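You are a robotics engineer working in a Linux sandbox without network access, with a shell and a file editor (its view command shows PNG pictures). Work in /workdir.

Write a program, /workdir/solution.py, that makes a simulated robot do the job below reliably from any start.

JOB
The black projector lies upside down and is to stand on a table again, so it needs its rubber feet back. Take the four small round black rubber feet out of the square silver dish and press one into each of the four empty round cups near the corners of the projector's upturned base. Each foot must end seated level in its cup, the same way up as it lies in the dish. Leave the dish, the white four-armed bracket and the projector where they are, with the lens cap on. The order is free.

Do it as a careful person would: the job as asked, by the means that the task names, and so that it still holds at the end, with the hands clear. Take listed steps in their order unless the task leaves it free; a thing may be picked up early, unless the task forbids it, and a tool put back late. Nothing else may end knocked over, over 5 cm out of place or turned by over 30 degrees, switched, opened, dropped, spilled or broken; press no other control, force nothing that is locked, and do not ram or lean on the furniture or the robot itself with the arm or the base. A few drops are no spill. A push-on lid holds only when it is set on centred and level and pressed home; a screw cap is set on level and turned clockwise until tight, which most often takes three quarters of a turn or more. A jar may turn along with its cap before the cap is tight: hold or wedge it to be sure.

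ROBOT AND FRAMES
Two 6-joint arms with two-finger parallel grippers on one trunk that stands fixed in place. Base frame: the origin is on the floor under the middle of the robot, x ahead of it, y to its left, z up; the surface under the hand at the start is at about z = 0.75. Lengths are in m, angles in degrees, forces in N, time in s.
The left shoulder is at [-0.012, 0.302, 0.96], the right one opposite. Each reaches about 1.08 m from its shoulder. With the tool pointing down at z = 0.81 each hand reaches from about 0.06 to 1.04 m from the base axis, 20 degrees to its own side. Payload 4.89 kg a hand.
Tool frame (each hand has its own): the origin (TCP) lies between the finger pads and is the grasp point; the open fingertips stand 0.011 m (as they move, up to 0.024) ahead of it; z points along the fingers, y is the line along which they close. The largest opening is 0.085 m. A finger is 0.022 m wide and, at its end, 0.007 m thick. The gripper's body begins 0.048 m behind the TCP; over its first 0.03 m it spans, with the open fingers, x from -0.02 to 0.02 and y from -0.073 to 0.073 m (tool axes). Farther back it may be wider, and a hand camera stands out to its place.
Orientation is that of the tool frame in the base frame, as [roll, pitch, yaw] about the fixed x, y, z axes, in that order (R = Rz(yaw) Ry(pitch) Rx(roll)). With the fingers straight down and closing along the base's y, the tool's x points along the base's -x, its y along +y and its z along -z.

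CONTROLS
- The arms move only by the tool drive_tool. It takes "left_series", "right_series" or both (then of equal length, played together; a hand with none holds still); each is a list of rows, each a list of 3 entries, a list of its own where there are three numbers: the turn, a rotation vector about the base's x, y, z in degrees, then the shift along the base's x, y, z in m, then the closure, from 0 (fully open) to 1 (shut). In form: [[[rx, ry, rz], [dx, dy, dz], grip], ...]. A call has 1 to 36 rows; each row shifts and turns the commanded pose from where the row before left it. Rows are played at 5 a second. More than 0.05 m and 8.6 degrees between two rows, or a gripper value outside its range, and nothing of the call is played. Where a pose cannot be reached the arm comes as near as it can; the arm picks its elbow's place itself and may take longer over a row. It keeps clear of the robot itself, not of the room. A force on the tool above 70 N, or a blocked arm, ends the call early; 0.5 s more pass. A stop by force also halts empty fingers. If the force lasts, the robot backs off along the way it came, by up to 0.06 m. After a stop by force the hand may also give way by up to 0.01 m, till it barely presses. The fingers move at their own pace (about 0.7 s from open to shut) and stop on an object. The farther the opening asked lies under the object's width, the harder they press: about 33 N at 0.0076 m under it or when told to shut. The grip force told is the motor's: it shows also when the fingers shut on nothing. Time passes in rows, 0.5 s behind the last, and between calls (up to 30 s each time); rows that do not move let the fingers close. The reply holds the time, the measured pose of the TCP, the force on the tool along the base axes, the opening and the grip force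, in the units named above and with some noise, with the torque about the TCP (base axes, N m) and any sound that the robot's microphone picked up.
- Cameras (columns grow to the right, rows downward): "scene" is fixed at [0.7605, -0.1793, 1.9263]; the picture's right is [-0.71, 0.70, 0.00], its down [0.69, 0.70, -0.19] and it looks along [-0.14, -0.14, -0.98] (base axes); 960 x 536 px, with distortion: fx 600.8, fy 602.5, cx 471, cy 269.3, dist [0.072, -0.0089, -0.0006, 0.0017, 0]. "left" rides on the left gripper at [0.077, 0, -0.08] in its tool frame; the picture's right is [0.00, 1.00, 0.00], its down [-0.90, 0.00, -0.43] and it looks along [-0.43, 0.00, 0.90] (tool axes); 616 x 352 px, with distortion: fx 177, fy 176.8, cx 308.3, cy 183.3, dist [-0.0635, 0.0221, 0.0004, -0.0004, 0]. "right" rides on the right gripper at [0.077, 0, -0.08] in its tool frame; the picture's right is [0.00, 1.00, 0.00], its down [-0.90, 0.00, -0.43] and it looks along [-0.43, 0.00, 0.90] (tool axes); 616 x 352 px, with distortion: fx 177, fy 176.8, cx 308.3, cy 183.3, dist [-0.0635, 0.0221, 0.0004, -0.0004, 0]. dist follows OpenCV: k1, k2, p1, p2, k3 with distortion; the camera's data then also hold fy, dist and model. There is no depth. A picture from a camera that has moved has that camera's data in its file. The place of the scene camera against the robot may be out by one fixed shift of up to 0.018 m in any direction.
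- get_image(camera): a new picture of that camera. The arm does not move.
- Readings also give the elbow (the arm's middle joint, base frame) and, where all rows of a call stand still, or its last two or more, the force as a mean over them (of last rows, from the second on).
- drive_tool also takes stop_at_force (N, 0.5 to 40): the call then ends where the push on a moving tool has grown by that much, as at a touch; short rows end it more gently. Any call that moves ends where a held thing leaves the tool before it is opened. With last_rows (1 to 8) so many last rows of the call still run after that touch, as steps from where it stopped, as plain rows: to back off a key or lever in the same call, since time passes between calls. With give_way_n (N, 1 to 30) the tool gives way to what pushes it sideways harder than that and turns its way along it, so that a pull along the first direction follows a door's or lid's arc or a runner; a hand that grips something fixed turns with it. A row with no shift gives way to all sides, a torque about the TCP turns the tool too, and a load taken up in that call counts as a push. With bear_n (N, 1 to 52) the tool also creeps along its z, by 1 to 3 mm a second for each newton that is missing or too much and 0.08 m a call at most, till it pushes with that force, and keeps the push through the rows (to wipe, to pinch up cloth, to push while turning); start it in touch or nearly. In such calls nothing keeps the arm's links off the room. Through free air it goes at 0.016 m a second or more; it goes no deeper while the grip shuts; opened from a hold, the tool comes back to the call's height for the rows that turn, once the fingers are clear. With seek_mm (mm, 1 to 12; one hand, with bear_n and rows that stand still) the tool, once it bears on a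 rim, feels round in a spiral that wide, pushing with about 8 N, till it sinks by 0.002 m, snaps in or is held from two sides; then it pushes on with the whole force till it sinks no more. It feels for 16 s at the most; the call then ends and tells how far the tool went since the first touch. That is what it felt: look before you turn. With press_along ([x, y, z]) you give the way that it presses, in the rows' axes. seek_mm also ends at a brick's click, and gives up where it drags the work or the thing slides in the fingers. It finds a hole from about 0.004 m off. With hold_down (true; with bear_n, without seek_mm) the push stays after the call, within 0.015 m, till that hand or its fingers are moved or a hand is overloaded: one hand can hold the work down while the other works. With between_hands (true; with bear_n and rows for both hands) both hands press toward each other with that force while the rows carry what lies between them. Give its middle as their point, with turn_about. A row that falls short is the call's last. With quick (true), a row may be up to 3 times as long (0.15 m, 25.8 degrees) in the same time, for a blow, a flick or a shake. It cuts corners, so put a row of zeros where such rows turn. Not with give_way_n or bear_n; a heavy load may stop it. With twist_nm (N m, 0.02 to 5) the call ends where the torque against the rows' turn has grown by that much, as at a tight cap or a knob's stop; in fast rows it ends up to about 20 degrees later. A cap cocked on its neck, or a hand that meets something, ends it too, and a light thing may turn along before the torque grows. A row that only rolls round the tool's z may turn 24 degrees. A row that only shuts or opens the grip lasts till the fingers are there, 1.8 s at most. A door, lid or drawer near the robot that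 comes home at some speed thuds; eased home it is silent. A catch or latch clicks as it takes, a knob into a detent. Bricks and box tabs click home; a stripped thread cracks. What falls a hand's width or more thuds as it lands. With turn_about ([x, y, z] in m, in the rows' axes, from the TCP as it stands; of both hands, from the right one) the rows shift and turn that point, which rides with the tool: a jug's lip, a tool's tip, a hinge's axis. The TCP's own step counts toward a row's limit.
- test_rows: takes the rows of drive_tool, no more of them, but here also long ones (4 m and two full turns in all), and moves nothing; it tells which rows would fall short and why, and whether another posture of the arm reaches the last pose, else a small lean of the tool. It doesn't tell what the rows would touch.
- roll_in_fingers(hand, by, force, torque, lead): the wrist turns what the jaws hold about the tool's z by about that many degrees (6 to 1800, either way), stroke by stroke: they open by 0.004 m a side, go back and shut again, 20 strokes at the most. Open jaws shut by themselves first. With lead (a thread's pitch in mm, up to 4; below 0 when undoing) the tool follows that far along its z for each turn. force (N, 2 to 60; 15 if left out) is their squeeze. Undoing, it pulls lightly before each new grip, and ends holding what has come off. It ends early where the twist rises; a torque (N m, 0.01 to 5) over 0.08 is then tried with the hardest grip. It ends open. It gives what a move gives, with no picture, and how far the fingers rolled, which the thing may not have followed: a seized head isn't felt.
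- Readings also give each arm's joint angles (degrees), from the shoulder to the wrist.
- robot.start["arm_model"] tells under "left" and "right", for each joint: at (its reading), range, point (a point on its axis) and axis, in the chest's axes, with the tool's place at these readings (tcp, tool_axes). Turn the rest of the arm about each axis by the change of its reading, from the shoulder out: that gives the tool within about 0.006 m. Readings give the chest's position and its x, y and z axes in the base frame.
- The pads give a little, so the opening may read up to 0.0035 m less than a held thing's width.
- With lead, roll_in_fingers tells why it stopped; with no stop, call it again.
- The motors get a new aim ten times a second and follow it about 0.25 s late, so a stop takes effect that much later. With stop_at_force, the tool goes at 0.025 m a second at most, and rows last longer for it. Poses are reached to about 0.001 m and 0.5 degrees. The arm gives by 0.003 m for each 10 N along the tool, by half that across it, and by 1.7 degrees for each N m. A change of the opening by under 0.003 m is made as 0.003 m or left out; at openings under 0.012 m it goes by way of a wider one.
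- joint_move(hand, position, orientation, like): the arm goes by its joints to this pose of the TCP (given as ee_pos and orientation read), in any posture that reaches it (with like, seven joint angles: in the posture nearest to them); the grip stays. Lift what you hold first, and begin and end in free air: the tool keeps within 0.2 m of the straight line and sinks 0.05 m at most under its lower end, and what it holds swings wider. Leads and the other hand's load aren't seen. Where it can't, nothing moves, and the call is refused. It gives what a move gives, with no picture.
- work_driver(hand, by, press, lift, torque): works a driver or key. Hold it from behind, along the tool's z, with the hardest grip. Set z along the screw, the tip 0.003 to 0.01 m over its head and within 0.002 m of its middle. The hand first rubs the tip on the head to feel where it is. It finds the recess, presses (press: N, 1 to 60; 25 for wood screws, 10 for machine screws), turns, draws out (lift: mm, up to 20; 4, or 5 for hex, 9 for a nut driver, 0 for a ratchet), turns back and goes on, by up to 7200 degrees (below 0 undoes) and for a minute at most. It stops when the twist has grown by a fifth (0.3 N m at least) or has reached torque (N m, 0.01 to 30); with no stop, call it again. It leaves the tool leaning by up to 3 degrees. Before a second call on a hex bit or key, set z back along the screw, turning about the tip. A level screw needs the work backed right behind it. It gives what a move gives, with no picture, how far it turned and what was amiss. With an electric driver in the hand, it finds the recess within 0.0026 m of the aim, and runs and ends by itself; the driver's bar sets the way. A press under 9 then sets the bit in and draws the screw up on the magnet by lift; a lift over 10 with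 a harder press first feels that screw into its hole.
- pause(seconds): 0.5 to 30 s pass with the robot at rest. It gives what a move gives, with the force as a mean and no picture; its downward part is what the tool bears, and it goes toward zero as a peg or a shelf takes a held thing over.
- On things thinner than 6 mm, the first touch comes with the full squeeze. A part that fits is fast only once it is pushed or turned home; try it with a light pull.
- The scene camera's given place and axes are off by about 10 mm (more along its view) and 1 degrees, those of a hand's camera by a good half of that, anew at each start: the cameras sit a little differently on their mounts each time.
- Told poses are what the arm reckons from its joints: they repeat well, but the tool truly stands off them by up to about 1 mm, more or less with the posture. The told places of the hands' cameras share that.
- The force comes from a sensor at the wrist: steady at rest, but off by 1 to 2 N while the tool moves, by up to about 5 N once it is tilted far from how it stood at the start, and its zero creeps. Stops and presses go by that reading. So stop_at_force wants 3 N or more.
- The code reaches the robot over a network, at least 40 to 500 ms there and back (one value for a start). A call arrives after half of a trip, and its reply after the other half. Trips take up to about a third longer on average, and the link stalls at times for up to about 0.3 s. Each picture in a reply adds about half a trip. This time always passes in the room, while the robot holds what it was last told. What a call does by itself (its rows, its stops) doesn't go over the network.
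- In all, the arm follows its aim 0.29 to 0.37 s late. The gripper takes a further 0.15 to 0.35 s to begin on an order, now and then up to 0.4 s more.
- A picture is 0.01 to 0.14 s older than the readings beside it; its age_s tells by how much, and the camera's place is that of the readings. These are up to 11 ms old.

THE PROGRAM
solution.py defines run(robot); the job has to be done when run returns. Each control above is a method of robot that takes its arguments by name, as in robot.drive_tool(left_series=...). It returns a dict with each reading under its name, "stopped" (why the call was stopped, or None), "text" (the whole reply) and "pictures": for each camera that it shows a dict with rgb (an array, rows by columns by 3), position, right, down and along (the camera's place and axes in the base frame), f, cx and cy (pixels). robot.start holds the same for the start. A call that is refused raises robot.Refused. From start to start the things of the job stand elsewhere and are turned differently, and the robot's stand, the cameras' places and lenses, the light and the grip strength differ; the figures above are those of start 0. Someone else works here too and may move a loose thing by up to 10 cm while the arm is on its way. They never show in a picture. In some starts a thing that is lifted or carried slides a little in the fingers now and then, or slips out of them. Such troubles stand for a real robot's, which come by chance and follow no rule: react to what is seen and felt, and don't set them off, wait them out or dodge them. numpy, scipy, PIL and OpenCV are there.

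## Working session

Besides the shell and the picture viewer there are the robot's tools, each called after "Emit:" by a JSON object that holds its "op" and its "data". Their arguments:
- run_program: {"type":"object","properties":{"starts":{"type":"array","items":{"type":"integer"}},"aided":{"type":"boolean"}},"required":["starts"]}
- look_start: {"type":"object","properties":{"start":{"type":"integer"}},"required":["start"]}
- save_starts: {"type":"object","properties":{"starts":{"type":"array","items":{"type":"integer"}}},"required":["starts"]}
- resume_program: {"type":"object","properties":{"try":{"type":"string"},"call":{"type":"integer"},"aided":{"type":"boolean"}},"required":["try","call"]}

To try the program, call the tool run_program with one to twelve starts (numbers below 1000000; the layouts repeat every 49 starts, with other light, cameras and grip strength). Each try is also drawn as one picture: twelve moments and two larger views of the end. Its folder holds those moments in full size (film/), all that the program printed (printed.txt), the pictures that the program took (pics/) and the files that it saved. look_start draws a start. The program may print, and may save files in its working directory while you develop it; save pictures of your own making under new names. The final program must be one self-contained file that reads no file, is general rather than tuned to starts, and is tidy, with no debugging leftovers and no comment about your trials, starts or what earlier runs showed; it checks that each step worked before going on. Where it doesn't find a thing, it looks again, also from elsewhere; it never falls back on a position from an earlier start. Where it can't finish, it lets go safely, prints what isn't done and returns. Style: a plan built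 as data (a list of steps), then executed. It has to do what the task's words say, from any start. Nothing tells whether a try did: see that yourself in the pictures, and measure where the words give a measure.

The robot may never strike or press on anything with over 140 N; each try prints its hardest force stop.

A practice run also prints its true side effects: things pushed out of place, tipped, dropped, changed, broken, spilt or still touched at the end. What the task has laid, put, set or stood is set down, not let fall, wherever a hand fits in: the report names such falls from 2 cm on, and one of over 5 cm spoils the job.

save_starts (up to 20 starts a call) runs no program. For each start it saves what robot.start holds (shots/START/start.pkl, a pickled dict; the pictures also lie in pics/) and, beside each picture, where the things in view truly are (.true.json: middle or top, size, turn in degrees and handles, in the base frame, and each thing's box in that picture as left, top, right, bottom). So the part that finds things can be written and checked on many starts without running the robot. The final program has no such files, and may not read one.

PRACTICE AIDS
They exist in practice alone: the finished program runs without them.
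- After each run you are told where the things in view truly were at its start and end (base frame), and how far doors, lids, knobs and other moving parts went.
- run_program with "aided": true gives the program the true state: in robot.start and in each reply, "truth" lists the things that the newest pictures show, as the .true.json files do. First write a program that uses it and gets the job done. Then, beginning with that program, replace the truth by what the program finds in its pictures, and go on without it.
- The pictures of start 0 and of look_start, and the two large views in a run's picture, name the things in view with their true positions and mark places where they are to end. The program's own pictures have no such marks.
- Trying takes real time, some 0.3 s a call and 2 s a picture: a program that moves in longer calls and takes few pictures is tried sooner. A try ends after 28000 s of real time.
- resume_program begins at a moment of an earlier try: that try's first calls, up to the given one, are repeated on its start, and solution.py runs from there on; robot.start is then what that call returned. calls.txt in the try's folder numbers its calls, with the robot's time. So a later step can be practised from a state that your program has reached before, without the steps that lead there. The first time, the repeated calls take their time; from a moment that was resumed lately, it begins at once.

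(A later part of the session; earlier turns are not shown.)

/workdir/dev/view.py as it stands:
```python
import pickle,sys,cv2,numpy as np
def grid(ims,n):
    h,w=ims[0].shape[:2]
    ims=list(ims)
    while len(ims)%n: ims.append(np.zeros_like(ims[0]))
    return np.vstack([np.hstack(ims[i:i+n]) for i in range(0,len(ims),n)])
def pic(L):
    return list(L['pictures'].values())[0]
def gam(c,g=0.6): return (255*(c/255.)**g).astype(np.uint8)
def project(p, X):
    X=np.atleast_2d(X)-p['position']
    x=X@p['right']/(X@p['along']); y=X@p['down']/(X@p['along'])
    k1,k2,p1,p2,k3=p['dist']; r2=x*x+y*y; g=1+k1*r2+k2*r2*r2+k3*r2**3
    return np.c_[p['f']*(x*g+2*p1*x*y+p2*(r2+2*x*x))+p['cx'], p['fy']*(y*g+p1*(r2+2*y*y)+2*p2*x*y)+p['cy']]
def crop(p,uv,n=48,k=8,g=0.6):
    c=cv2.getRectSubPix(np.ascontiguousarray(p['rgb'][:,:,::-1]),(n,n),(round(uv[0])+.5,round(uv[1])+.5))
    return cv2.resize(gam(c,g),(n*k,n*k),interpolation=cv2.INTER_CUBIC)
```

```bash
cd /workdir; grep -v -E "^(left_|chest|right_elbow|right_joint|right joints)" $(ls -d runs/* | tail -1)/printed.txt | cut -c1-420
```

```text
=== foot 0 [ 0.548 -0.118  0.756] [ 0.538 -0.472  0.865]
go cmd [ 0.548 -0.118  0.95 ] -> [0.5483, -0.1184, 0.95] [-180.0, -0.1, 180.0] F [0.0, 0.5, -0.7] T [-0.07, 0.02, -0.01] w 0.0208 0.1 None t 3.1 {}
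go cmd [ 0.548 -0.118  0.795] -> [0.5484, -0.1186, 0.7949] [-180.0, -0.1, 180.0] F [1.6, -0.4, -0.1] T [0.07, 0.24, 0.0] w 0.0208 0.1 None t 4.6 {}
[([0.548, -0.118, 0.756], 0, [0.754, 0.759]), ([0.512, -0.118, 0.756], 0, [0.754, 0.759]), ([0.548, -0.082, 0.756], 0, [0.754, 0.759]), ([0.512, -0.082, 0.756], 0, [0.754, 0.759])]
go cmd [ 0.548  -0.118   0.7807] -> [0.5484, -0.1186, 0.7807] [179.9, 0.0, 180.0] F [0.8, -0.4, -0.9] T [0.07, 0.12, 0.0] w 0.0208 0.0 None t 6.5 {'left_mean force': [-0.67, -1.04, -0.66], 'right_mean force': [1.11, -0.18, -0.83]}
[([0.548, -0.118, 0.756], 0, [0.754, 0.759]), ([0.512, -0.118, 0.756], 0, [0.754, 0.759]), ([0.548, -0.082, 0.756], 0, [0.754, 0.759]), ([0.512, -0.082, 0.756], 0, [0.754, 0.759])]
go cmd [ 0.548  -0.118   0.7807] -> [0.5485, -0.1181, 0.7822] [179.8, 0.0, 180.0] F [0.4, 0.7, 3.3] T [0.09, 0.12, -0.02] w 0.0 26.4 None t 8.5 {'left_mean force': [-0.63, -0.97, -0.66], 'right_mean force': [0.48, 0.34, 2.2]}
[([0.548, -0.123, 0.756], 0, [0.754, 0.759]), ([0.512, -0.122, 0.756], 0, [0.754, 0.759]), ([0.549, -0.086, 0.756], 0, [0.754, 0.759]), ([0.513, -0.086, 0.756], 0, [0.754, 0.759])]
go cmd [ 0.548  -0.118   0.8007] -> [0.548, -0.1186, 0.8011] [179.9, 0.0, 180.0] F [1.0, 0.4, -0.9] T [-0.05, 0.16, -0.02] w 0.0 27.0 None t 10.0 {}
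[([0.548, -0.123, 0.756], 0, [0.754, 0.759]), ([0.512, -0.122, 0.756], 0, [0.754, 0.759]), ([0.549, -0.086, 0.756], 0, [0.754, 0.759]), ([0.513, -0.086, 0.756], 0, [0.754, 0.759])]
go cmd [ 0.548 -0.118  0.95 ] -> [0.5478, -0.1189, 0.9504] [179.9, 0.0, 180.0] F [0.4, 0.4, -1.3] T [-0.03, 0.05, -0.03] w 0.0 26.1 None t 11.8 {}
[([0.548, -0.123, 0.756], 0, [0.754, 0.759]), ([0.512, -0.122, 0.756], 0, [0.754, 0.759]), ([0.549, -0.086, 0.756], 0, [0.754, 0.759]), ([0.513, -0.086, 0.756], 0, [0.754, 0.759])]
go cmd [ 0.538 -0.472  0.95 ] -> [0.5384, -0.4729, 0.9503] [179.8, 0.0, 180.0] F [0.9, 0.5, -1.6] T [-0.06, 0.14, -0.01] w 0.0 27.2 None t 14.6 {}
[([0.548, -0.123, 0.756], 0, [0.754, 0.759]), ([0.512, -0.122, 0.756], 0, [0.754, 0.759]), ([0.549, -0.086, 0.756], 0, [0.754, 0.759]), ([0.513, -0.086, 0.756], 0, [0.754, 0.759])]
go cmd [ 0.538 -0.472  0.9  ] -> [0.5384, -0.472, 0.9002] [-180.0, 0.0, 180.0] F [1.0, -0.3, -0.4] T [0.06, 0.12, 0.0] w 0.0 26.7 None t 16.4 {'left_mean force': [-1.06, -0.35, -0.3], 'right_mean force': [1.0, -0.46, -0.84]}
[([0.548, -0.123, 0.756], 0, [0.754, 0.759]), ([0.512, -0.122, 0.756], 0, [0.754, 0.759]), ([0.549, -0.086, 0.756], 0, [0.754, 0.759]), ([0.513, -0.086, 0.756], 0, [0.754, 0.759])]
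go cmd [ 0.538  -0.472   0.8918] -> [0.5385, -0.4723, 0.8918] [-180.0, 0.0, 180.0] F [0.9, -0.1, -0.2] T [0.04, 0.13, -0.01] w 0.0 26.1 stopped in row 13 (right hand): the force on the tool changed by as much as was asked; the commanded pose now lies on the row's line, as far along as the tool got t 19.8 {'stopped in row 13 (right hand)': "the force on the tool changed by as much as was asked; the commanded pose now 
[([0.548, -0.123, 0.756], 0, [0.754, 0.759]), ([0.512, -0.122, 0.756], 0, [0.754, 0.759]), ([0.549, -0.086, 0.756], 0, [0.754, 0.759]), ([0.513, -0.086, 0.756], 0, [0.754, 0.759])]
go cmd [ 0.5385 -0.4724  0.8918] -> [0.5385, -0.4724, 0.8918] [179.9, 0.1, 180.0] F [1.0, 2.9, 9.5] T [0.0, 0.15, -0.01] w 0.0 26.0 None t 37.4 {'left_mean force': [-1.11, -0.35, -0.18], 'right_mean force': [1.27, 2.37, 7.92], 'the right tool went since the first touch': [0.0, -0.0001, 0.0]}
clock: 37.4
right_ee_pos: [0.5385, -0.4724, 0.8918]
right_orientation: [179.9, 0.1, 180.0]
right_ft_force: [1.0, 2.9, 9.5]
right_mean force: [1.27, 2.37, 7.92]
right_ft_torque: [0.0, 0.15, -0.01]
right_width: 0.0
right_gripper_force: 26.0
the right tool went since the first touch: [0.0, -0.0001, 0.0]
[([0.548, -0.123, 0.756], 0, [0.754, 0.759]), ([0.512, -0.122, 0.756], 0, [0.754, 0.759]), ([0.549, -0.086, 0.756], 0, [0.754, 0.759]), ([0.513, -0.086, 0.756], 0, [0.754, 0.759])]
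go cmd [ 0.5385 -0.4724  0.8918] -> [0.5385, -0.4723, 0.8919] [-180.0, 0.0, 180.0] F [0.8, -0.2, -0.2] T [0.05, 0.11, 0.0] w 0.0168 0.1 None t 39.7 {'left_mean force': [-0.95, -0.58, -0.19], 'right_mean force': [0.73, -0.05, 0.0]}
[([0.548, -0.123, 0.756], 0, [0.754, 0.759]), ([0.512, -0.122, 0.756], 0, [0.754, 0.759]), ([0.549, -0.086, 0.756], 0, [0.754, 0.759]), ([0.513, -0.086, 0.756], 0, [0.754, 0.759])]
go cmd [ 0.5385 -0.4724  0.9068] -> [0.5377, -0.473, 0.9031] [-180.0, 0.0, 180.0] F [0.6, -0.8, -1.6] T [0.15, 0.1, -0.03] w 0.0168 0.0 None t 40.9 {}
[([0.548, -0.123, 0.756], 0, [0.754, 0.759]), ([0.512, -0.122, 0.756], 0, [0.754, 0.759]), ([0.549, -0.086, 0.756], 0, [0.754, 0.759]), ([0.513, -0.086, 0.756], 0, [0.754, 0.759])]
go cmd [ 0.5385 -0.4724  0.9068] -> [0.5377, -0.4729, 0.9033] [-180.0, 0.0, 180.0] F [0.5, -1.1, -1.6] T [0.18, 0.08, -0.03] w 0.0 26.8 None t 42.9 {'left_mean force': [-1.1, -0.6, -0.14], 'right_mean force': [0.52, -0.88, -1.67]}
go cmd [ 0.5385 -0.4724  0.892 ] -> [0.538, -0.473, 0.892] [179.9, 0.0, 180.0] F [0.9, 0.2, 0.1] T [-0.01, 0.12, -0.01] w 0.0 26.6 stopped in row 15 (right hand): the force on the tool changed by as much as was asked; the commanded pose now lies on the row's line, as far along as the tool got t 46.5 {'stopped in row 15 (right hand)': "the force on the tool changed by as much as was asked; the commanded pose now lies 
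go cmd [ 0.5385 -0.4724  0.8919] -> [0.538, -0.473, 0.8919] [-180.0, 0.1, 180.0] F [-0.6, 0.2, 4.3] T [0.01, 0.04, -0.01] w 0.0 23.9 None t 49.0 {'left_mean force': [-1.11, -0.63, -0.12], 'right_mean force': [-0.33, 0.28, 4.66]}
go cmd [ 0.5385 -0.4724  0.8919] -> [0.538, -0.473, 0.8919] [-180.0, 0.1, 180.0] F [-1.6, 0.6, 10.2] T [0.04, 0.11, -0.04] w 0.0 25.1 None t 51.5 {'left_mean force': [-1.13, -0.65, -0.13], 'right_mean force': [-1.3, 0.58, 9.32]}
go cmd [ 0.5385 -0.4724  0.8919] -> [0.538, -0.473, 0.8919] [-180.0, 0.1, 180.0] F [-4.4, 1.8, 20.0] T [0.0, 0.1, 0.0] w 0.0 23.5 None t 54.1 {'left_mean force': [-1.12, -0.65, -0.14], 'right_mean force': [-3.38, 1.08, 19.09]}
go cmd [ 0.5385 -0.4724  0.8919] -> [0.538, -0.473, 0.8919] [-180.0, 0.1, 180.0] F [-4.8, 1.4, 28.5] T [0.11, 0.41, 0.02] w 0.0 24.8 None t 56.6 {'left_mean force': [-1.1, -0.65, -0.15], 'right_mean force': [-5.42, 1.57, 28.87]}
go cmd [ 0.5385 -0.4724  0.9119] -> [0.5376, -0.4728, 0.8993] [-180.0, 0.0, 180.0] F [0.8, -0.5, -1.2] T [0.06, 0.11, -0.03] w 0.0 26.3 None t 57.5 {}
go cmd [ 0.5885 -0.4724  0.9119] -> [0.5876, -0.4724, 0.8995] [180.0, -0.2, -180.0] F [0.3, -0.4, -0.3] T [0.06, 0.06, -0.03] w 0.0 26.4 None t 58.7 {}
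[([0.548, -0.123, 0.756], 0, [0.754, 0.759]), ([0.512, -0.122, 0.756], 0, [0.754, 0.759]), ([0.549, -0.086, 0.756], 0, [0.754, 0.759]), ([0.513, -0.086, 0.756], 0, [0.754, 0.759])]
go cmd [ 0.5885 -0.4724  0.9519] -> [0.588, -0.4729, 0.9398] [-180.0, 0.0, -180.0] F [0.6, 0.0, -1.0] T [0.0, 0.09, -0.03] w 0.0 26.5 None t 60.1 {}
=== foot 1 [ 0.512 -0.118  0.756] [ 0.514 -0.315  0.865]
go cmd [ 0.512 -0.118  0.95 ] -> [0.5108, -0.1183, 0.9374] [-179.9, 0.0, -180.0] F [0.5, 0.0, -0.7] T [0.03, 0.07, -0.04] w 0.02 0.0 None t 62.8 {}
go cmd [ 0.512 -0.118  0.795] -> [0.5108, -0.1188, 0.7825] [-180.0, -0.1, -180.0] F [0.9, 0.3, -0.4] T [-0.03, 0.13, -0.01] w 0.02 0.1 None t 64.4 {}
[([0.548, -0.123, 0.756], 0, [0.754, 0.759]), ([0.512, -0.122, 0.756], 0, [0.754, 0.759]), ([0.549, -0.086, 0.756], 0, [0.754, 0.759]), ([0.513, -0.086, 0.756], 0, [0.754, 0.759])]
go cmd [ 0.512  -0.118   0.7802] -> [0.5107, -0.1184, 0.7777] [-180.0, 0.0, -180.0] F [-5.1, -2.1, 22.7] T [-0.05, 0.17, -0.03] w 0.0203 1.6 None t 66.3 {'left_mean force': [-0.87, -0.55, 0.03], 'right_mean force': [-5.08, -1.94, 22.52]}
[([0.548, -0.123, 0.756], 0, [0.754, 0.759]), ([0.512, -0.122, 0.756], 0, [0.754, 0.759]), ([0.549, -0.086, 0.756], 0, [0.754, 0.759]), ([0.513, -0.086, 0.756], 0, [0.754, 0.759])]
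go cmd [ 0.512  -0.118   0.7802] -> [0.5119, -0.1179, 0.7779] [179.9, 0.2, -179.9] F [-1.1, 1.3, 23.6] T [0.02, 0.3, -0.02] w 0.0104 32.6 None t 68.5 {'left_mean force': [-0.87, -0.55, 0.04], 'right_mean force': [-2.55, -0.08, 23.75]}
[([0.55, -0.124, 0.756], 0, [0.754, 0.759]), ([0.513, -0.119, 0.756], 1, [0.754, 0.759]), ([0.55, -0.088, 0.756], 0, [0.754, 0.759]), ([0.515, -0.088, 0.756], 0, [0.754, 0.759])]
go cmd [ 0.512  -0.118   0.8002] -> [0.5109, -0.1194, 0.7882] [-179.9, 0.1, -179.9] F [0.0, 0.4, -0.3] T [-0.04, 0.0, -0.03] w 0.0104 32.8 None t 70.0 {}
[([0.549, -0.125, 0.756], 0, [0.754, 0.759]), ([0.512, -0.12, 0.767], 1, [0.764, 0.769]), ([0.55, -0.089, 0.756], 0, [0.754, 0.759]), ([0.514, -0.088, 0.756], 0, [0.754, 0.759])]
go cmd [ 0.512 -0.118  0.95 ] -> [0.5108, -0.1193, 0.9382] [-180.0, 0.1, -179.9] F [0.2, 0.3, -1.2] T [-0.02, 0.03, -0.04] w 0.0104 32.8 None t 71.8 {}
[([0.549, -0.125, 0.756], 0, [0.754, 0.759]), ([0.512, -0.12, 0.917], 0, [0.914, 0.919]), ([0.55, -0.089, 0.756], 0, [0.754, 0.759]), ([0.514, -0.088, 0.756], 0, [0.754, 0.759])]
go cmd [ 0.514 -0.315  0.95 ] -> [0.5126, -0.3165, 0.9378] [-180.0, 0.1, -179.9] F [0.7, -0.3, -0.8] T [0.04, 0.12, -0.03] w 0.0104 33.5 None t 73.7 {}
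[([0.549, -0.125, 0.756], 0, [0.754, 0.759]), ([0.513, -0.317, 0.916], 0, [0.914, 0.919]), ([0.55, -0.089, 0.756], 0, [0.754, 0.759]), ([0.514, -0.088, 0.756], 0, [0.754, 0.759])]
go cmd [ 0.514 -0.315  0.9  ] -> [0.5131, -0.316, 0.8921] [179.9, 0.2, -179.9] F [-1.7, -1.3, 11.9] T [0.21, 0.13, -0.02] w 0.0104 32.6 None t 75.5 {'left_mean force': [-0.41, -0.32, -0.46], 'right_mean force': [-1.37, -1.18, 9.86]}
[([0.549, -0.125, 0.756], 0, [0.754, 0.759]), ([0.514, -0.317, 0.871], 0, [0.868, 0.873]), ([0.55, -0.089, 0.756], 0, [0.754, 0.759]), ([0.514, -0.088, 0.756], 0, [0.754, 0.759])]
go cmd [ 0.514  -0.315   0.8921] -> [0.5131, -0.316, 0.8921] [-179.9, 0.1, -179.9] F [0.8, -0.8, 0.5] T [0.15, 0.02, -0.03] w 0.0104 33.0 stopped in row 3 (right hand): the force on the tool changed by as much as was asked; the commanded pose now lies on the row's line, as far along as the tool got t 77.0 {'stopped in row 3 (right hand)': "the force on the tool changed by as much as was asked; the commanded pose now 
[([0.549, -0.125, 0.756], 0, [0.754, 0.759]), ([0.514, -0.317, 0.871], 0, [0.868, 0.873]), ([0.55, -0.089, 0.756], 0, [0.754, 0.759]), ([0.514, -0.088, 0.756], 0, [0.754, 0.759])]
go cmd [ 0.514  -0.315   0.8921] -> [0.513, -0.3161, 0.8921] [179.9, 0.2, -179.9] F [-2.9, -1.3, 12.6] T [0.22, 0.1, -0.01] w 0.0104 33.3 None t 80.2 {'left_mean force': [-0.03, -0.03, -0.54], 'right_mean force': [-2.38, -1.19, 11.53]}
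clock: 80.2
right_ee_pos: [0.513, -0.3161, 0.8921]
right_orientation: [179.9, 0.2, -179.9]
right_ft_force: [-2.9, -1.3, 12.6]
right_mean force: [-2.38, -1.19, 11.53]
right_ft_torque: [0.22, 0.1, -0.01]
right_width: 0.0104
right_gripper_force: 33.3
[([0.549, -0.125, 0.756], 0, [0.754, 0.759]), ([0.514, -0.317, 0.871], 0, [0.868, 0.873]), ([0.55, -0.089, 0.756], 0, [0.754, 0.759]), ([0.514, -0.088, 0.756], 0, [0.754, 0.759])]
go cmd [ 0.514  -0.315   0.8921] -> [0.5129, -0.316, 0.8921] [-179.9, 0.1, -179.9] F [0.5, -0.2, -0.5] T [0.05, 0.07, -0.02] w 0.0168 0.1 None t 82.9 {'left_mean force': [0.18, -0.44, -0.36], 'right_mean force': [0.35, -0.55, -0.43]}
[([0.549, -0.125, 0.756], 0, [0.754, 0.759]), ([0.514, -0.316, 0.869], 17, [0.865, 0.873]), ([0.55, -0.089, 0.756], 0, [0.754, 0.759]), ([0.514, -0.088, 0.756], 0, [0.754, 0.759])]
go cmd [ 0.514  -0.315   0.9071] -> [0.5133, -0.3161, 0.9027] [-179.9, 0.1, -179.9] F [0.4, -0.5, -0.7] T [0.08, 0.06, -0.03] w 0.0168 0.0 None t 84.1 {}
[([0.549, -0.125, 0.756], 0, [0.754, 0.759]), ([0.514, -0.316, 0.869], 17, [0.865, 0.873]), ([0.55, -0.089, 0.756], 0, [0.754, 0.759]), ([0.514, -0.088, 0.756], 0, [0.754, 0.759])]
go cmd [ 0.514  -0.315   0.9071] -> [0.5133, -0.3161, 0.9028] [-179.9, 0.1, -179.9] F [0.0, -0.3, -0.6] T [0.04, 0.02, -0.05] w 0.0 26.5 None t 86.0 {'left_mean force': [0.18, -0.46, -0.38], 'right_mean force': [0.16, -0.38, -0.78]}
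go cmd [ 0.514  -0.315   0.8958] -> [0.5132, -0.316, 0.8958] [-179.9, 0.1, -179.9] F [0.6, -0.1, 0.1] T [0.04, 0.11, -0.03] w 0.0 26.6 stopped in row 10 (right hand): the force on the tool changed by as much as was asked; the commanded pose now lies on the row's line, as far along as the tool got t 88.7 {'stopped in row 10 (right hand)': "the force on the tool changed by as much as was asked; the commanded pose now l
go cmd [ 0.514  -0.315   0.8955] -> [0.5132, -0.3161, 0.8955] [-179.9, 0.1, -179.9] F [-0.1, -0.2, 4.4] T [0.05, 0.15, -0.01] w 0.0 26.3 None t 91.3 {'left_mean force': [0.16, -0.48, -0.37], 'right_mean force': [-0.23, -0.43, 4.62]}
go cmd [ 0.514  -0.315   0.8935] -> [0.5129, -0.3159, 0.8935] [-179.9, 0.2, -179.9] F [-0.5, -0.4, 10.4] T [0.0, 0.25, -0.01] w 0.0 22.4 None t 93.8 {'left_mean force': [0.16, -0.47, -0.37], 'right_mean force': [-0.73, -0.37, 8.9]}
go cmd [ 0.514  -0.315   0.8933] -> [0.5128, -0.3159, 0.8933] [-179.9, 0.2, -179.9] F [-2.8, -0.5, 20.5] T [0.06, 0.32, -0.02] w 0.0 22.9 None t 96.3 {'left_mean force': [0.13, -0.47, -0.36], 'right_mean force': [-2.76, -0.5, 19.12]}
go cmd [ 0.514  -0.315   0.8932] -> [0.5128, -0.316, 0.8932] [-179.9, 0.3, -179.9] F [-4.7, -0.9, 28.0] T [0.05, 0.32, -0.01] w 0.0 22.8 None t 98.9 {'left_mean force': [0.15, -0.48, -0.37], 'right_mean force': [-4.9, -0.77, 28.66]}
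go cmd [ 0.514  -0.315   0.9132] -> [0.5127, -0.316, 0.9015] [-179.9, 0.1, -179.9] F [1.3, -0.1, -0.6] T [0.01, 0.2, -0.03] w 0.0 26.8 None t 99.8 {}
go cmd [ 0.564  -0.315   0.9132] -> [0.5625, -0.3159, 0.902] [-179.9, 0.0, -179.9] F [0.8, 0.1, -1.0] T [-0.03, 0.11, -0.04] w 0.0 26.3 None t 101.0 {}
[([0.549, -0.125, 0.756], 0, [0.754, 0.759]), ([0.514, -0.315, 0.868], 0, [0.865, 0.87]), ([0.55, -0.089, 0.756], 0, [0.754, 0.759]), ([0.514, -0.088, 0.756], 0, [0.754, 0.759])]
go cmd [ 0.564  -0.315   0.9532] -> [0.5625, -0.316, 0.9418] [-179.9, 0.1, -179.9] F [1.6, -0.7, -1.0] T [0.1, 0.21, -0.02] w 0.0 26.4 None t 102.3 {}
=== foot 2 [ 0.548 -0.082  0.756] [ 0.764 -0.437  0.865]
go cmd [ 0.548 -0.082  0.95 ] -> [0.5465, -0.083, 0.9388] [-179.9, 0.1, -179.9] F [1.4, -0.1, -0.2] T [0.01, 0.2, -0.03] w 0.02 0.0 None t 104.4 {}
go cmd [ 0.548 -0.082  0.795] -> [0.547, -0.083, 0.7844] [-179.9, 0.1, -179.9] F [0.6, -0.7, -0.9] T [0.11, 0.07, -0.01] w 0.02 0.0 None t 106.0 {}
[([0.549, -0.125, 0.756], 0, [0.754, 0.759]), ([0.514, -0.315, 0.868], 0, [0.865, 0.87]), ([0.55, -0.089, 0.756], 0, [0.754, 0.759]), ([0.514, -0.088, 0.756], 0, [0.754, 0.759])]
go cmd [ 0.548  -0.082   0.7797] -> [0.547, -0.0826, 0.7794] [179.2, 0.2, -179.8] F [-3.7, -1.9, 24.0] T [0.46, 0.21, 0.06] w 0.02 0.9 None t 108.1 {'left_mean force': [-0.94, 0.0, -0.45], 'right_mean force': [-3.48, -1.79, 24.0]}
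[([0.549, -0.124, 0.759], 2, [0.756, 0.761]), ([0.514, -0.315, 0.868], 0, [0.865, 0.87]), ([0.552, -0.08, 0.757], 2, [0.754, 0.76]), ([0.514, -0.088, 0.757], 2, [0.755, 0.76])]
go cmd [ 0.548  -0.082   0.7797] -> [0.5479, -0.0805, 0.7795] [179.0, 0.1, -179.9] F [-0.3, 4.5, 22.9] T [0.42, 0.28, -0.02] w 0.0104 19.7 None t 110.3 {'left_mean force': [-0.95, -0.02, -0.44], 'right_mean force': [-2.1, 4.19, 23.77]}
[([0.55, -0.128, 0.756], 0, [0.754, 0.759]), ([0.514, -0.315, 0.868], 0, [0.865, 0.87]), ([0.553, -0.081, 0.756], 1, [0.754, 0.759]), ([0.515, -0.091, 0.756], 0, [0.754, 0.759])]
go cmd [ 0.548  -0.082   0.7997] -> [0.5463, -0.0832, 0.7887] [-180.0, 0.0, -179.9] F [0.6, -0.7, -0.9] T [0.09, 0.07, -0.04] w 0.0104 20.2 None t 111.8 {}
[([0.549, -0.13, 0.756], 0, [0.754, 0.759]), ([0.514, -0.315, 0.868], 0, [0.865, 0.87]), ([0.552, -0.084, 0.766], 2, [0.763, 0.768]), ([0.514, -0.094, 0.756], 0, [0.754, 0.759])]
go cmd [ 0.548 -0.082  0.95 ] -> [0.5464, -0.0834, 0.9391] [-180.0, 0.0, -179.9] F [1.0, 0.0, -1.3] T [-0.01, 0.15, -0.04] w 0.0104 19.7 None t 113.6 {}
[([0.549, -0.13, 0.756], 0, [0.754, 0.759]), ([0.514, -0.315, 0.868], 0, [0.865, 0.87]), ([0.551, -0.084, 0.917], 1, [0.914, 0.919]), ([0.514, -0.094, 0.756], 0, [0.754, 0.759])]
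go cmd [ 0.764 -0.437  0.94 ] -> [0.7614, -0.4368, 0.94] [179.8, -0.1, -179.9] F [0.0, 0.1, -1.8] T [-0.01, 0.0, -0.02] w 0.0029 0.1 stopped in row 11 (right hand): the held thing left the tool; the commanded pose is now the measured one t 116.6 {'stopped in row 11 (right hand)': 'the held thing left the tool; the commanded pose is now the measured one'}
[([0.549, -0.13, 0.756], 0, [0.754, 0.759]), ([0.514, -0.315, 0.868], 0, [0.865, 0.87]), ([0.728, -0.406, 0.862], 0, [0.859, 0.864]), ([0.514, -0.094, 0.756], 0, [0.754, 0.759])]
go cmd [ 0.764 -0.437  0.9  ] -> [0.7615, -0.4368, 0.8999] [179.9, 0.0, -179.9] F [1.0, 0.0, -1.6] T [0.0, 0.17, -0.03] w 0.0029 0.1 None t 118.4 {'left_mean force': [-0.46, -0.71, -0.49], 'right_mean force': [1.32, -0.21, -1.61]}
[([0.549, -0.13, 0.756], 0, [0.754, 0.759]), ([0.514, -0.315, 0.868], 0, [0.865, 0.87]), ([0.728, -0.406, 0.862], 0, [0.859, 0.864]), ([0.514, -0.094, 0.756], 0, [0.754, 0.759])]
go cmd [ 0.764  -0.437   0.8921] -> [0.7616, -0.4367, 0.8921] [179.9, 0.0, -179.9] F [0.2, -0.2, -0.5] T [0.06, 0.08, -0.01] w 0.0029 0.0 stopped in row 12 (right hand): the force on the tool changed by as much as was asked; the commanded pose now lies on the row's line, as far along as the tool got t 121.7 {'stopped in row 12 (right hand)': "the force on the tool changed by as much as was asked; the commanded pose n
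[([0.549, -0.13, 0.756], 0, [0.754, 0.759]), ([0.514, -0.315, 0.868], 0, [0.865, 0.87]), ([0.728, -0.406, 0.862], 0, [0.859, 0.864]), ([0.514, -0.094, 0.756], 0, [0.754, 0.759])]
go cmd [ 0.7644 -0.4375  0.892 ] -> [0.7644, -0.4375, 0.892] [179.7, 0.0, -179.9] F [-0.8, 3.7, 7.5] T [0.11, 0.17, 0.01] w 0.0051 1.5 None t 139.2 {'left_mean force': [-0.4, -0.91, -1.05], 'right_mean force': [-1.0, 2.71, 7.47], 'the right tool went since the first touch': [0.0029, -0.0006, 0.0001]}
clock: 139.2
right_ee_pos: [0.7644, -0.4375, 0.892]
right_orientation: [179.7, 0.0, -179.9]
right_ft_force: [-0.8, 3.7, 7.5]
right_mean force: [-1.0, 2.71, 7.47]
right_ft_torque: [0.11, 0.17, 0.01]
right_width: 0.0051
right_gripper_force: 1.5
the right tool went since the first touch: [0.0029, -0.0006, 0.0001]
[([0.549, -0.13, 0.756], 0, [0.754, 0.759]), ([0.514, -0.315, 0.868], 0, [0.865, 0.87]), ([0.728, -0.406, 0.862], 0, [0.859, 0.864]), ([0.514, -0.094, 0.756], 0, [0.754, 0.759])]
go cmd [ 0.7644 -0.4375  0.892 ] -> [0.7643, -0.4376, 0.892] [179.6, 0.0, -179.9] F [1.1, -0.4, -0.5] T [0.04, 0.16, -0.02] w 0.0168 0.1 None t 141.4 {'left_mean force': [-0.85, -1.18, -0.77], 'right_mean force': [1.1, -0.26, -0.12]}
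[([0.549, -0.13, 0.756], 0, [0.754, 0.759]), ([0.514, -0.315, 0.868], 0, [0.865, 0.87]), ([0.728, -0.406, 0.862], 0, [0.859, 0.864]), ([0.514, -0.094, 0.756], 0, [0.754, 0.759])]
go cmd [ 0.7644 -0.4375  0.907 ] -> [0.7642, -0.4392, 0.9028] [179.6, 0.0, -179.9] F [1.0, 0.2, -1.6] T [-0.01, 0.17, -0.04] w 0.0168 0.0 None t 142.6 {}
[([0.549, -0.13, 0.756], 0, [0.754, 0.759]), ([0.514, -0.315, 0.868], 0, [0.865, 0.87]), ([0.728, -0.406, 0.862], 0, [0.859, 0.864]), ([0.514, -0.094, 0.756], 0, [0.754, 0.759])]
go cmd [ 0.7644 -0.4375  0.907 ] -> [0.7643, -0.439, 0.9027] [-180.0, -0.3, -179.9] F [0.6, 0.2, -1.4] T [-0.03, 0.1, -0.03] w 0.0 26.5 None t 144.3 {'left_mean force': [-1.07, -1.73, -0.63], 'right_mean force': [0.62, 0.03, -1.39]}
go cmd [ 0.7644 -0.4375  0.8918] -> [0.7641, -0.439, 0.8918] [179.9, -0.3, -179.9] F [0.9, 0.3, -0.2] T [-0.04, 0.14, -0.02] w 0.0 26.9 stopped in row 14 (right hand): the force on the tool changed by as much as was asked; the commanded pose now lies on the row's line, as far along as the tool got t 147.7 {'stopped in row 14 (right hand)': "the force on the tool changed by as much as was asked; the commanded pose now
go cmd [ 0.7644 -0.4375  0.8918] -> [0.7641, -0.439, 0.8918] [179.9, -0.2, -179.9] F [-0.9, 0.5, 5.5] T [-0.03, 0.08, -0.03] w 0.0 27.1 None t 150.3 {'left_mean force': [-1.05, -1.73, -0.64], 'right_mean force': [-0.61, 0.42, 5.08]}
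go cmd [ 0.7644 -0.4375  0.8918] -> [0.764, -0.439, 0.8918] [-180.0, 0.1, -179.9] F [-1.1, 0.3, 10.0] T [-0.03, 0.14, -0.02] w 0.0 23.2 None t 152.8 {'left_mean force': [-1.09, -1.73, -0.61], 'right_mean force': [-1.26, 0.41, 9.5]}
go cmd [ 0.7644 -0.4375  0.8918] -> [0.764, -0.4389, 0.8918] [-180.0, 0.1, -179.9] F [-3.4, 0.5, 19.9] T [0.0, 0.21, -0.05] w 0.0 24.4 None t 155.4 {'left_mean force': [-1.08, -1.72, -0.66], 'right_mean force': [-3.02, 0.53, 18.97]}
go cmd [ 0.7644 -0.4375  0.8918] -> [0.764, -0.4389, 0.8918] [-180.0, 0.1, -179.9] F [-5.0, 0.5, 30.1] T [0.07, 0.43, -0.04] w 0.0 26.4 None t 157.9 {'left_mean force': [-1.06, -1.72, -0.65], 'right_mean force': [-5.17, 0.72, 28.89]}
go cmd [ 0.7644 -0.4375  0.9118] -> [0.764, -0.4388, 0.896] [180.0, -0.2, -179.9] F [0.9, -0.1, -1.6] T [0.02, 0.16, -0.01] w 0.0 26.4 None t 158.9 {}
go cmd [ 0.8144 -0.4375  0.9118] -> [0.8139, -0.4394, 0.8964] [180.0, -0.2, -179.9] F [-0.4, 0.0, -0.6] T [-0.01, -0.06, -0.01] w 0.0 26.4 None t 160.0 {}
[([0.549, -0.13, 0.756], 0, [0.754, 0.759]), ([0.514, -0.315, 0.868], 0, [0.865, 0.87]), ([0.728, -0.406, 0.862], 0, [0.859, 0.864]), ([0.514, -0.094, 0.756], 0, [0.754, 0.759])]
go cmd [ 0.8144 -0.4375  0.9518] -> [0.8143, -0.4389, 0.9364] [180.0, -0.1, -179.9] F [0.6, -0.5, -1.1] T [0.09, 0.1, -0.03] w 0.0 26.7 None t 161.4 {}
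=== foot 3 [ 0.512 -0.082  0.756] [ 0.74  -0.28   0.865]
go cmd [ 0.512 -0.082  0.95 ] -> [0.5161, -0.0891, 0.9335] [180.0, -0.1, -179.9] F [1.0, -0.8, -0.5] T [0.12, 0.16, -0.03] w 0.02 0.0 None t 164.6 {'right hand out of reach, approached as far as the arm can': 'row 12 (row 12: the arm would meet the other arm; short by 0.007 m and 0.0 degrees)'}
go cmd [ 0.512 -0.082  0.795] -> [0.5164, -0.0891, 0.7796] [179.9, -0.2, -179.9] F [-0.7, -1.2, 4.0] T [0.17, 0.13, 0.01] w 0.02 0.1 None t 166.1 {}
[([0.549, -0.13, 0.756], 0, [0.754, 0.759]), ([0.514, -0.315, 0.868], 0, [0.865, 0.87]), ([0.728, -0.406, 0.862], 0, [0.859, 0.864]), ([0.514, -0.093, 0.756], 0, [0.754, 0.759])]
go cmd [ 0.512  -0.082   0.7807] -> [0.5165, -0.089, 0.7788] [178.8, 0.1, -179.7] F [-7.2, -5.2, 34.1] T [0.61, 0.29, 0.08] w 0.02 0.1 None t 168.1 {'left_mean force': [-1.39, -0.33, -1.05], 'right_mean force': [-7.36, -5.12, 34.42]}
[([0.549, -0.13, 0.758], 1, [0.755, 0.76]), ([0.514, -0.315, 0.868], 0, [0.865, 0.87]), ([0.728, -0.406, 0.862], 0, [0.859, 0.864]), ([0.514, -0.093, 0.757], 1, [0.754, 0.76])]
go cmd [ 0.512  -0.082   0.7807] -> [0.5178, -0.0858, 0.7787] [178.6, 0.5, -179.6] F [-4.8, 2.8, 33.1] T [0.75, 0.27, 0.09] w 0.0104 20.3 None t 170.0 {'left_mean force': [-1.28, -0.32, -0.75], 'right_mean force': [-5.47, 2.16, 33.14]}
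[([0.551, -0.132, 0.757], 0, [0.754, 0.759]), ([0.514, -0.315, 0.868], 0, [0.865, 0.87]), ([0.728, -0.406, 0.862], 0, [0.859, 0.864]), ([0.516, -0.086, 0.756], 1, [0.754, 0.759])]
go cmd [ 0.512  -0.082   0.8007] -> [0.5161, -0.0898, 0.7848] [180.0, 0.1, -179.9] F [1.5, 0.8, -1.0] T [-0.13, 0.21, -0.04] w 0.0104 19.8 None t 171.6 {}
[([0.55, -0.135, 0.757], 0, [0.754, 0.759]), ([0.514, -0.315, 0.868], 0, [0.865, 0.87]), ([0.728, -0.406, 0.862], 0, [0.859, 0.864]), ([0.514, -0.09, 0.762], 3, [0.76, 0.765])]
go cmd [ 0.512 -0.082  0.95 ] -> [0.5166, -0.0894, 0.9345] [180.0, 0.1, -179.9] F [0.8, -0.1, -0.7] T [0.01, 0.13, -0.06] w 0.0104 19.3 None t 173.3 {}
[([0.55, -0.135, 0.757], 0, [0.754, 0.759]), ([0.514, -0.315, 0.868], 0, [0.865, 0.87]), ([0.728, -0.406, 0.862], 0, [0.859, 0.864]), ([0.514, -0.09, 0.912], 0, [0.909, 0.914])]
go cmd [ 0.74 -0.28  0.95] -> [0.7442, -0.2883, 0.9342] [179.6, -0.3, -179.9] F [1.4, 0.2, 0.2] T [-0.03, 0.2, -0.02] w 0.0104 18.9 None t 175.9 {}
[([0.55, -0.135, 0.757], 0, [0.754, 0.759]), ([0.514, -0.315, 0.868], 0, [0.865, 0.87]), ([0.728, -0.406, 0.862], 0, [0.859, 0.864]), ([0.741, -0.289, 0.911], 1, [0.908, 0.913])]
go cmd [ 0.74 -0.28  0.9 ] -> [0.7444, -0.2882, 0.8921] [179.5, 0.0, -179.9] F [-3.4, -1.3, 17.0] T [0.24, 0.19, -0.02] w 0.0109 16.1 None t 178.3 {'left_mean force': [-0.74, -0.64, -0.99], 'right_mean force': [-3.17, -1.24, 16.36]}
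[([0.55, -0.135, 0.757], 0, [0.754, 0.759]), ([0.514, -0.315, 0.868], 0, [0.865, 0.87]), ([0.728, -0.406, 0.862], 0, [0.859, 0.864]), ([0.741, -0.289, 0.871], 10, [0.867, 0.874])]
go cmd [ 0.74   -0.28    0.8921] -> [0.7444, -0.2882, 0.8921] [179.4, 0.0, -179.9] F [0.3, -0.5, 3.4] T [0.11, 0.16, -0.03] w 0.0109 15.7 stopped in row 4 (right hand): the force on the tool changed by as much as was asked; the commanded pose now lies on the row's line, as far along as the tool got t 179.9 {'stopped in row 4 (right hand)': "the force on the tool changed by as much as was asked; the commanded pose now
[([0.55, -0.135, 0.757], 0, [0.754, 0.759]), ([0.514, -0.315, 0.868], 0, [0.865, 0.87]), ([0.728, -0.406, 0.862], 0, [0.859, 0.864]), ([0.741, -0.289, 0.87], 10, [0.867, 0.874])]
go cmd [ 0.74   -0.28    0.8921] -> [0.7445, -0.2881, 0.8921] [179.6, -0.2, -179.9] F [-1.8, -0.8, 11.9] T [0.13, 0.16, -0.02] w 0.0109 16.4 None t 183.1 {'left_mean force': [-0.96, -0.9, -0.28], 'right_mean force': [-1.66, -0.85, 11.19]}
clock: 183.1
right_ee_pos: [0.7445, -0.2881, 0.8921]
right_orientation: [179.6, -0.2, -179.9]
right_ft_force: [-1.8, -0.8, 11.9]
right_mean force: [-1.66, -0.85, 11.19]
right_ft_torque: [0.13, 0.16, -0.02]
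right_width: 0.0109
right_gripper_force: 16.4
[([0.55, -0.135, 0.757], 0, [0.754, 0.759]), ([0.514, -0.315, 0.868], 0, [0.865, 0.87]), ([0.728, -0.406, 0.862], 0, [0.859, 0.864]), ([0.741, -0.289, 0.871], 10, [0.867, 0.874])]
go cmd [ 0.74   -0.28    0.8921] -> [0.7444, -0.2882, 0.8921] [179.6, -0.2, -179.8] F [1.0, -0.2, 0.1] T [0.03, 0.12, -0.02] w 0.0173 0.1 None t 185.5 {'left_mean force': [-0.75, -0.47, -0.39], 'right_mean force': [1.13, -0.38, 0.15]}
[([0.55, -0.135, 0.757], 0, [0.754, 0.759]), ([0.514, -0.315, 0.868], 0, [0.865, 0.87]), ([0.728, -0.406, 0.862], 0, [0.859, 0.864]), ([0.741, -0.298, 0.861], 180, [0.859, 0.864])]
go cmd [ 0.74   -0.28    0.9071] -> [0.7441, -0.2873, 0.902] [179.6, -0.1, -179.8] F [0.9, 0.1, -0.4] T [-0.01, 0.15, -0.03] w 0.0176 0.0 None t 186.6 {}
[([0.55, -0.135, 0.757], 0, [0.754, 0.759]), ([0.514, -0.315, 0.868], 0, [0.865, 0.87]), ([0.728, -0.406, 0.862], 0, [0.859, 0.864]), ([0.741, -0.298, 0.861], 180, [0.859, 0.864])]
go cmd [ 0.74   -0.28    0.9071] -> [0.7441, -0.2871, 0.9022] [179.6, -0.1, -179.8] F [1.3, -0.4, -0.3] T [0.08, 0.2, -0.04] w 0.0 23.3 None t 188.6 {'left_mean force': [-0.71, -0.29, -0.49], 'right_mean force': [1.1, -0.16, -0.44]}
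go cmd [ 0.74   -0.28    0.8917] -> [0.744, -0.2871, 0.8917] [179.6, -0.2, -179.8] F [0.6, -0.4, -0.5] T [0.08, 0.1, -0.01] w 0.0 23.6 stopped in row 14 (right hand): the force on the tool changed by as much as was asked; the commanded pose now lies on the row's line, as far along as the tool got t 192.0 {'stopped in row 14 (right hand)': "the force on the tool changed by as much as was asked; the commanded pose now 
go cmd [ 0.74   -0.28    0.8917] -> [0.744, -0.2872, 0.8917] [179.6, -0.1, -179.8] F [-0.8, -0.6, 5.6] T [0.09, 0.12, 0.02] w 0.0 23.5 None t 194.5 {'left_mean force': [-0.72, -0.29, -0.48], 'right_mean force': [-0.62, -0.68, 5.07]}
go cmd [ 0.74   -0.28    0.8917] -> [0.744, -0.2872, 0.8917] [179.5, 0.0, -179.8] F [-2.3, -0.9, 11.6] T [0.12, 0.21, 0.0] w 0.0 23.6 None t 197.1 {'left_mean force': [-0.69, -0.28, -0.47], 'right_mean force': [-1.75, -0.81, 9.51]}
go cmd [ 0.74   -0.28    0.8917] -> [0.744, -0.2872, 0.8917] [179.5, 0.1, -179.8] F [-4.2, -1.2, 21.2] T [0.19, 0.24, -0.01] w 0.0 22.8 None t 199.6 {'left_mean force': [-0.7, -0.31, -0.49], 'right_mean force': [-4.0, -1.16, 19.27]}
go cmd [ 0.74   -0.28    0.8917] -> [0.744, -0.2872, 0.8917] [179.5, 0.0, -179.8] F [-6.8, -1.4, 30.1] T [0.14, 0.28, -0.01] w 0.0 23.4 None t 202.2 {'left_mean force': [-0.69, -0.32, -0.52], 'right_mean force': [-6.14, -1.43, 29.07]}
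go cmd [ 0.74   -0.28    0.9117] -> [0.7444, -0.2875, 0.8966] [179.6, -0.1, -179.8] F [0.9, 0.3, -1.7] T [-0.02, 0.16, -0.02] w 0.0 23.3 None t 203.1 {}
go cmd [ 0.79   -0.28    0.9117] -> [0.7941, -0.2878, 0.896] [179.8, -0.2, -179.8] F [1.2, -0.4, -0.9] T [0.01, 0.18, -0.02] w 0.0 23.7 None t 204.3 {}
[([0.55, -0.135, 0.757], 0, [0.754, 0.759]), ([0.514, -0.315, 0.868], 0, [0.865, 0.87]), ([0.728, -0.406, 0.862], 0, [0.859, 0.864]), ([0.741, -0.298, 0.861], 180, [0.859, 0.864])]
go cmd [ 0.79   -0.28    0.9517] -> [0.7939, -0.2874, 0.9367] [-180.0, 0.0, -179.9] F [0.8, -0.2, -1.0] T [0.02, 0.12, -0.04] w 0.0 23.3 None t 205.7 {}
```

```bash
cd /workdir; python3 -c "
import sys; sys.path.insert(0,'dev')
from view import *
log=pickle.load(open('runs/005_start0/log.pkl','rb'))
o=[]
for i,(t,L,last) in enumerate(log):
    p=pic(L)
    if i in (1,2,13,14,15,16,17,18,19,21,22,27,39,40):
        c=crop(p,(312,212),n=64,k=6,g=.5); cv2.putText(c,str(i),(5,20),0,.7,(0,255,0),2); o.append(c)
p=pic(log[-1][1])
for X in ([0.741, -0.298, 0.861],[0.728, -0.406, 0.862],[0.514, -0.315, 0.868]):
    o.append(crop(p,project(p,X)[0],n=64,k=6,g=.5))
o.append(crop(pic(log[23][1]),project(pic(log[23][1]),[0.514, -0.315, 0.868])[0],n=64,k=6,g=.5))
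o.append(crop(pic(log[35][1]),project(pic(log[35][1]),[0.728, -0.406, 0.862])[0],n=64,k=6,g=.5))
cv2.imwrite('pics/a.png',grid(o,5))
"
```

```text
(no output)
```

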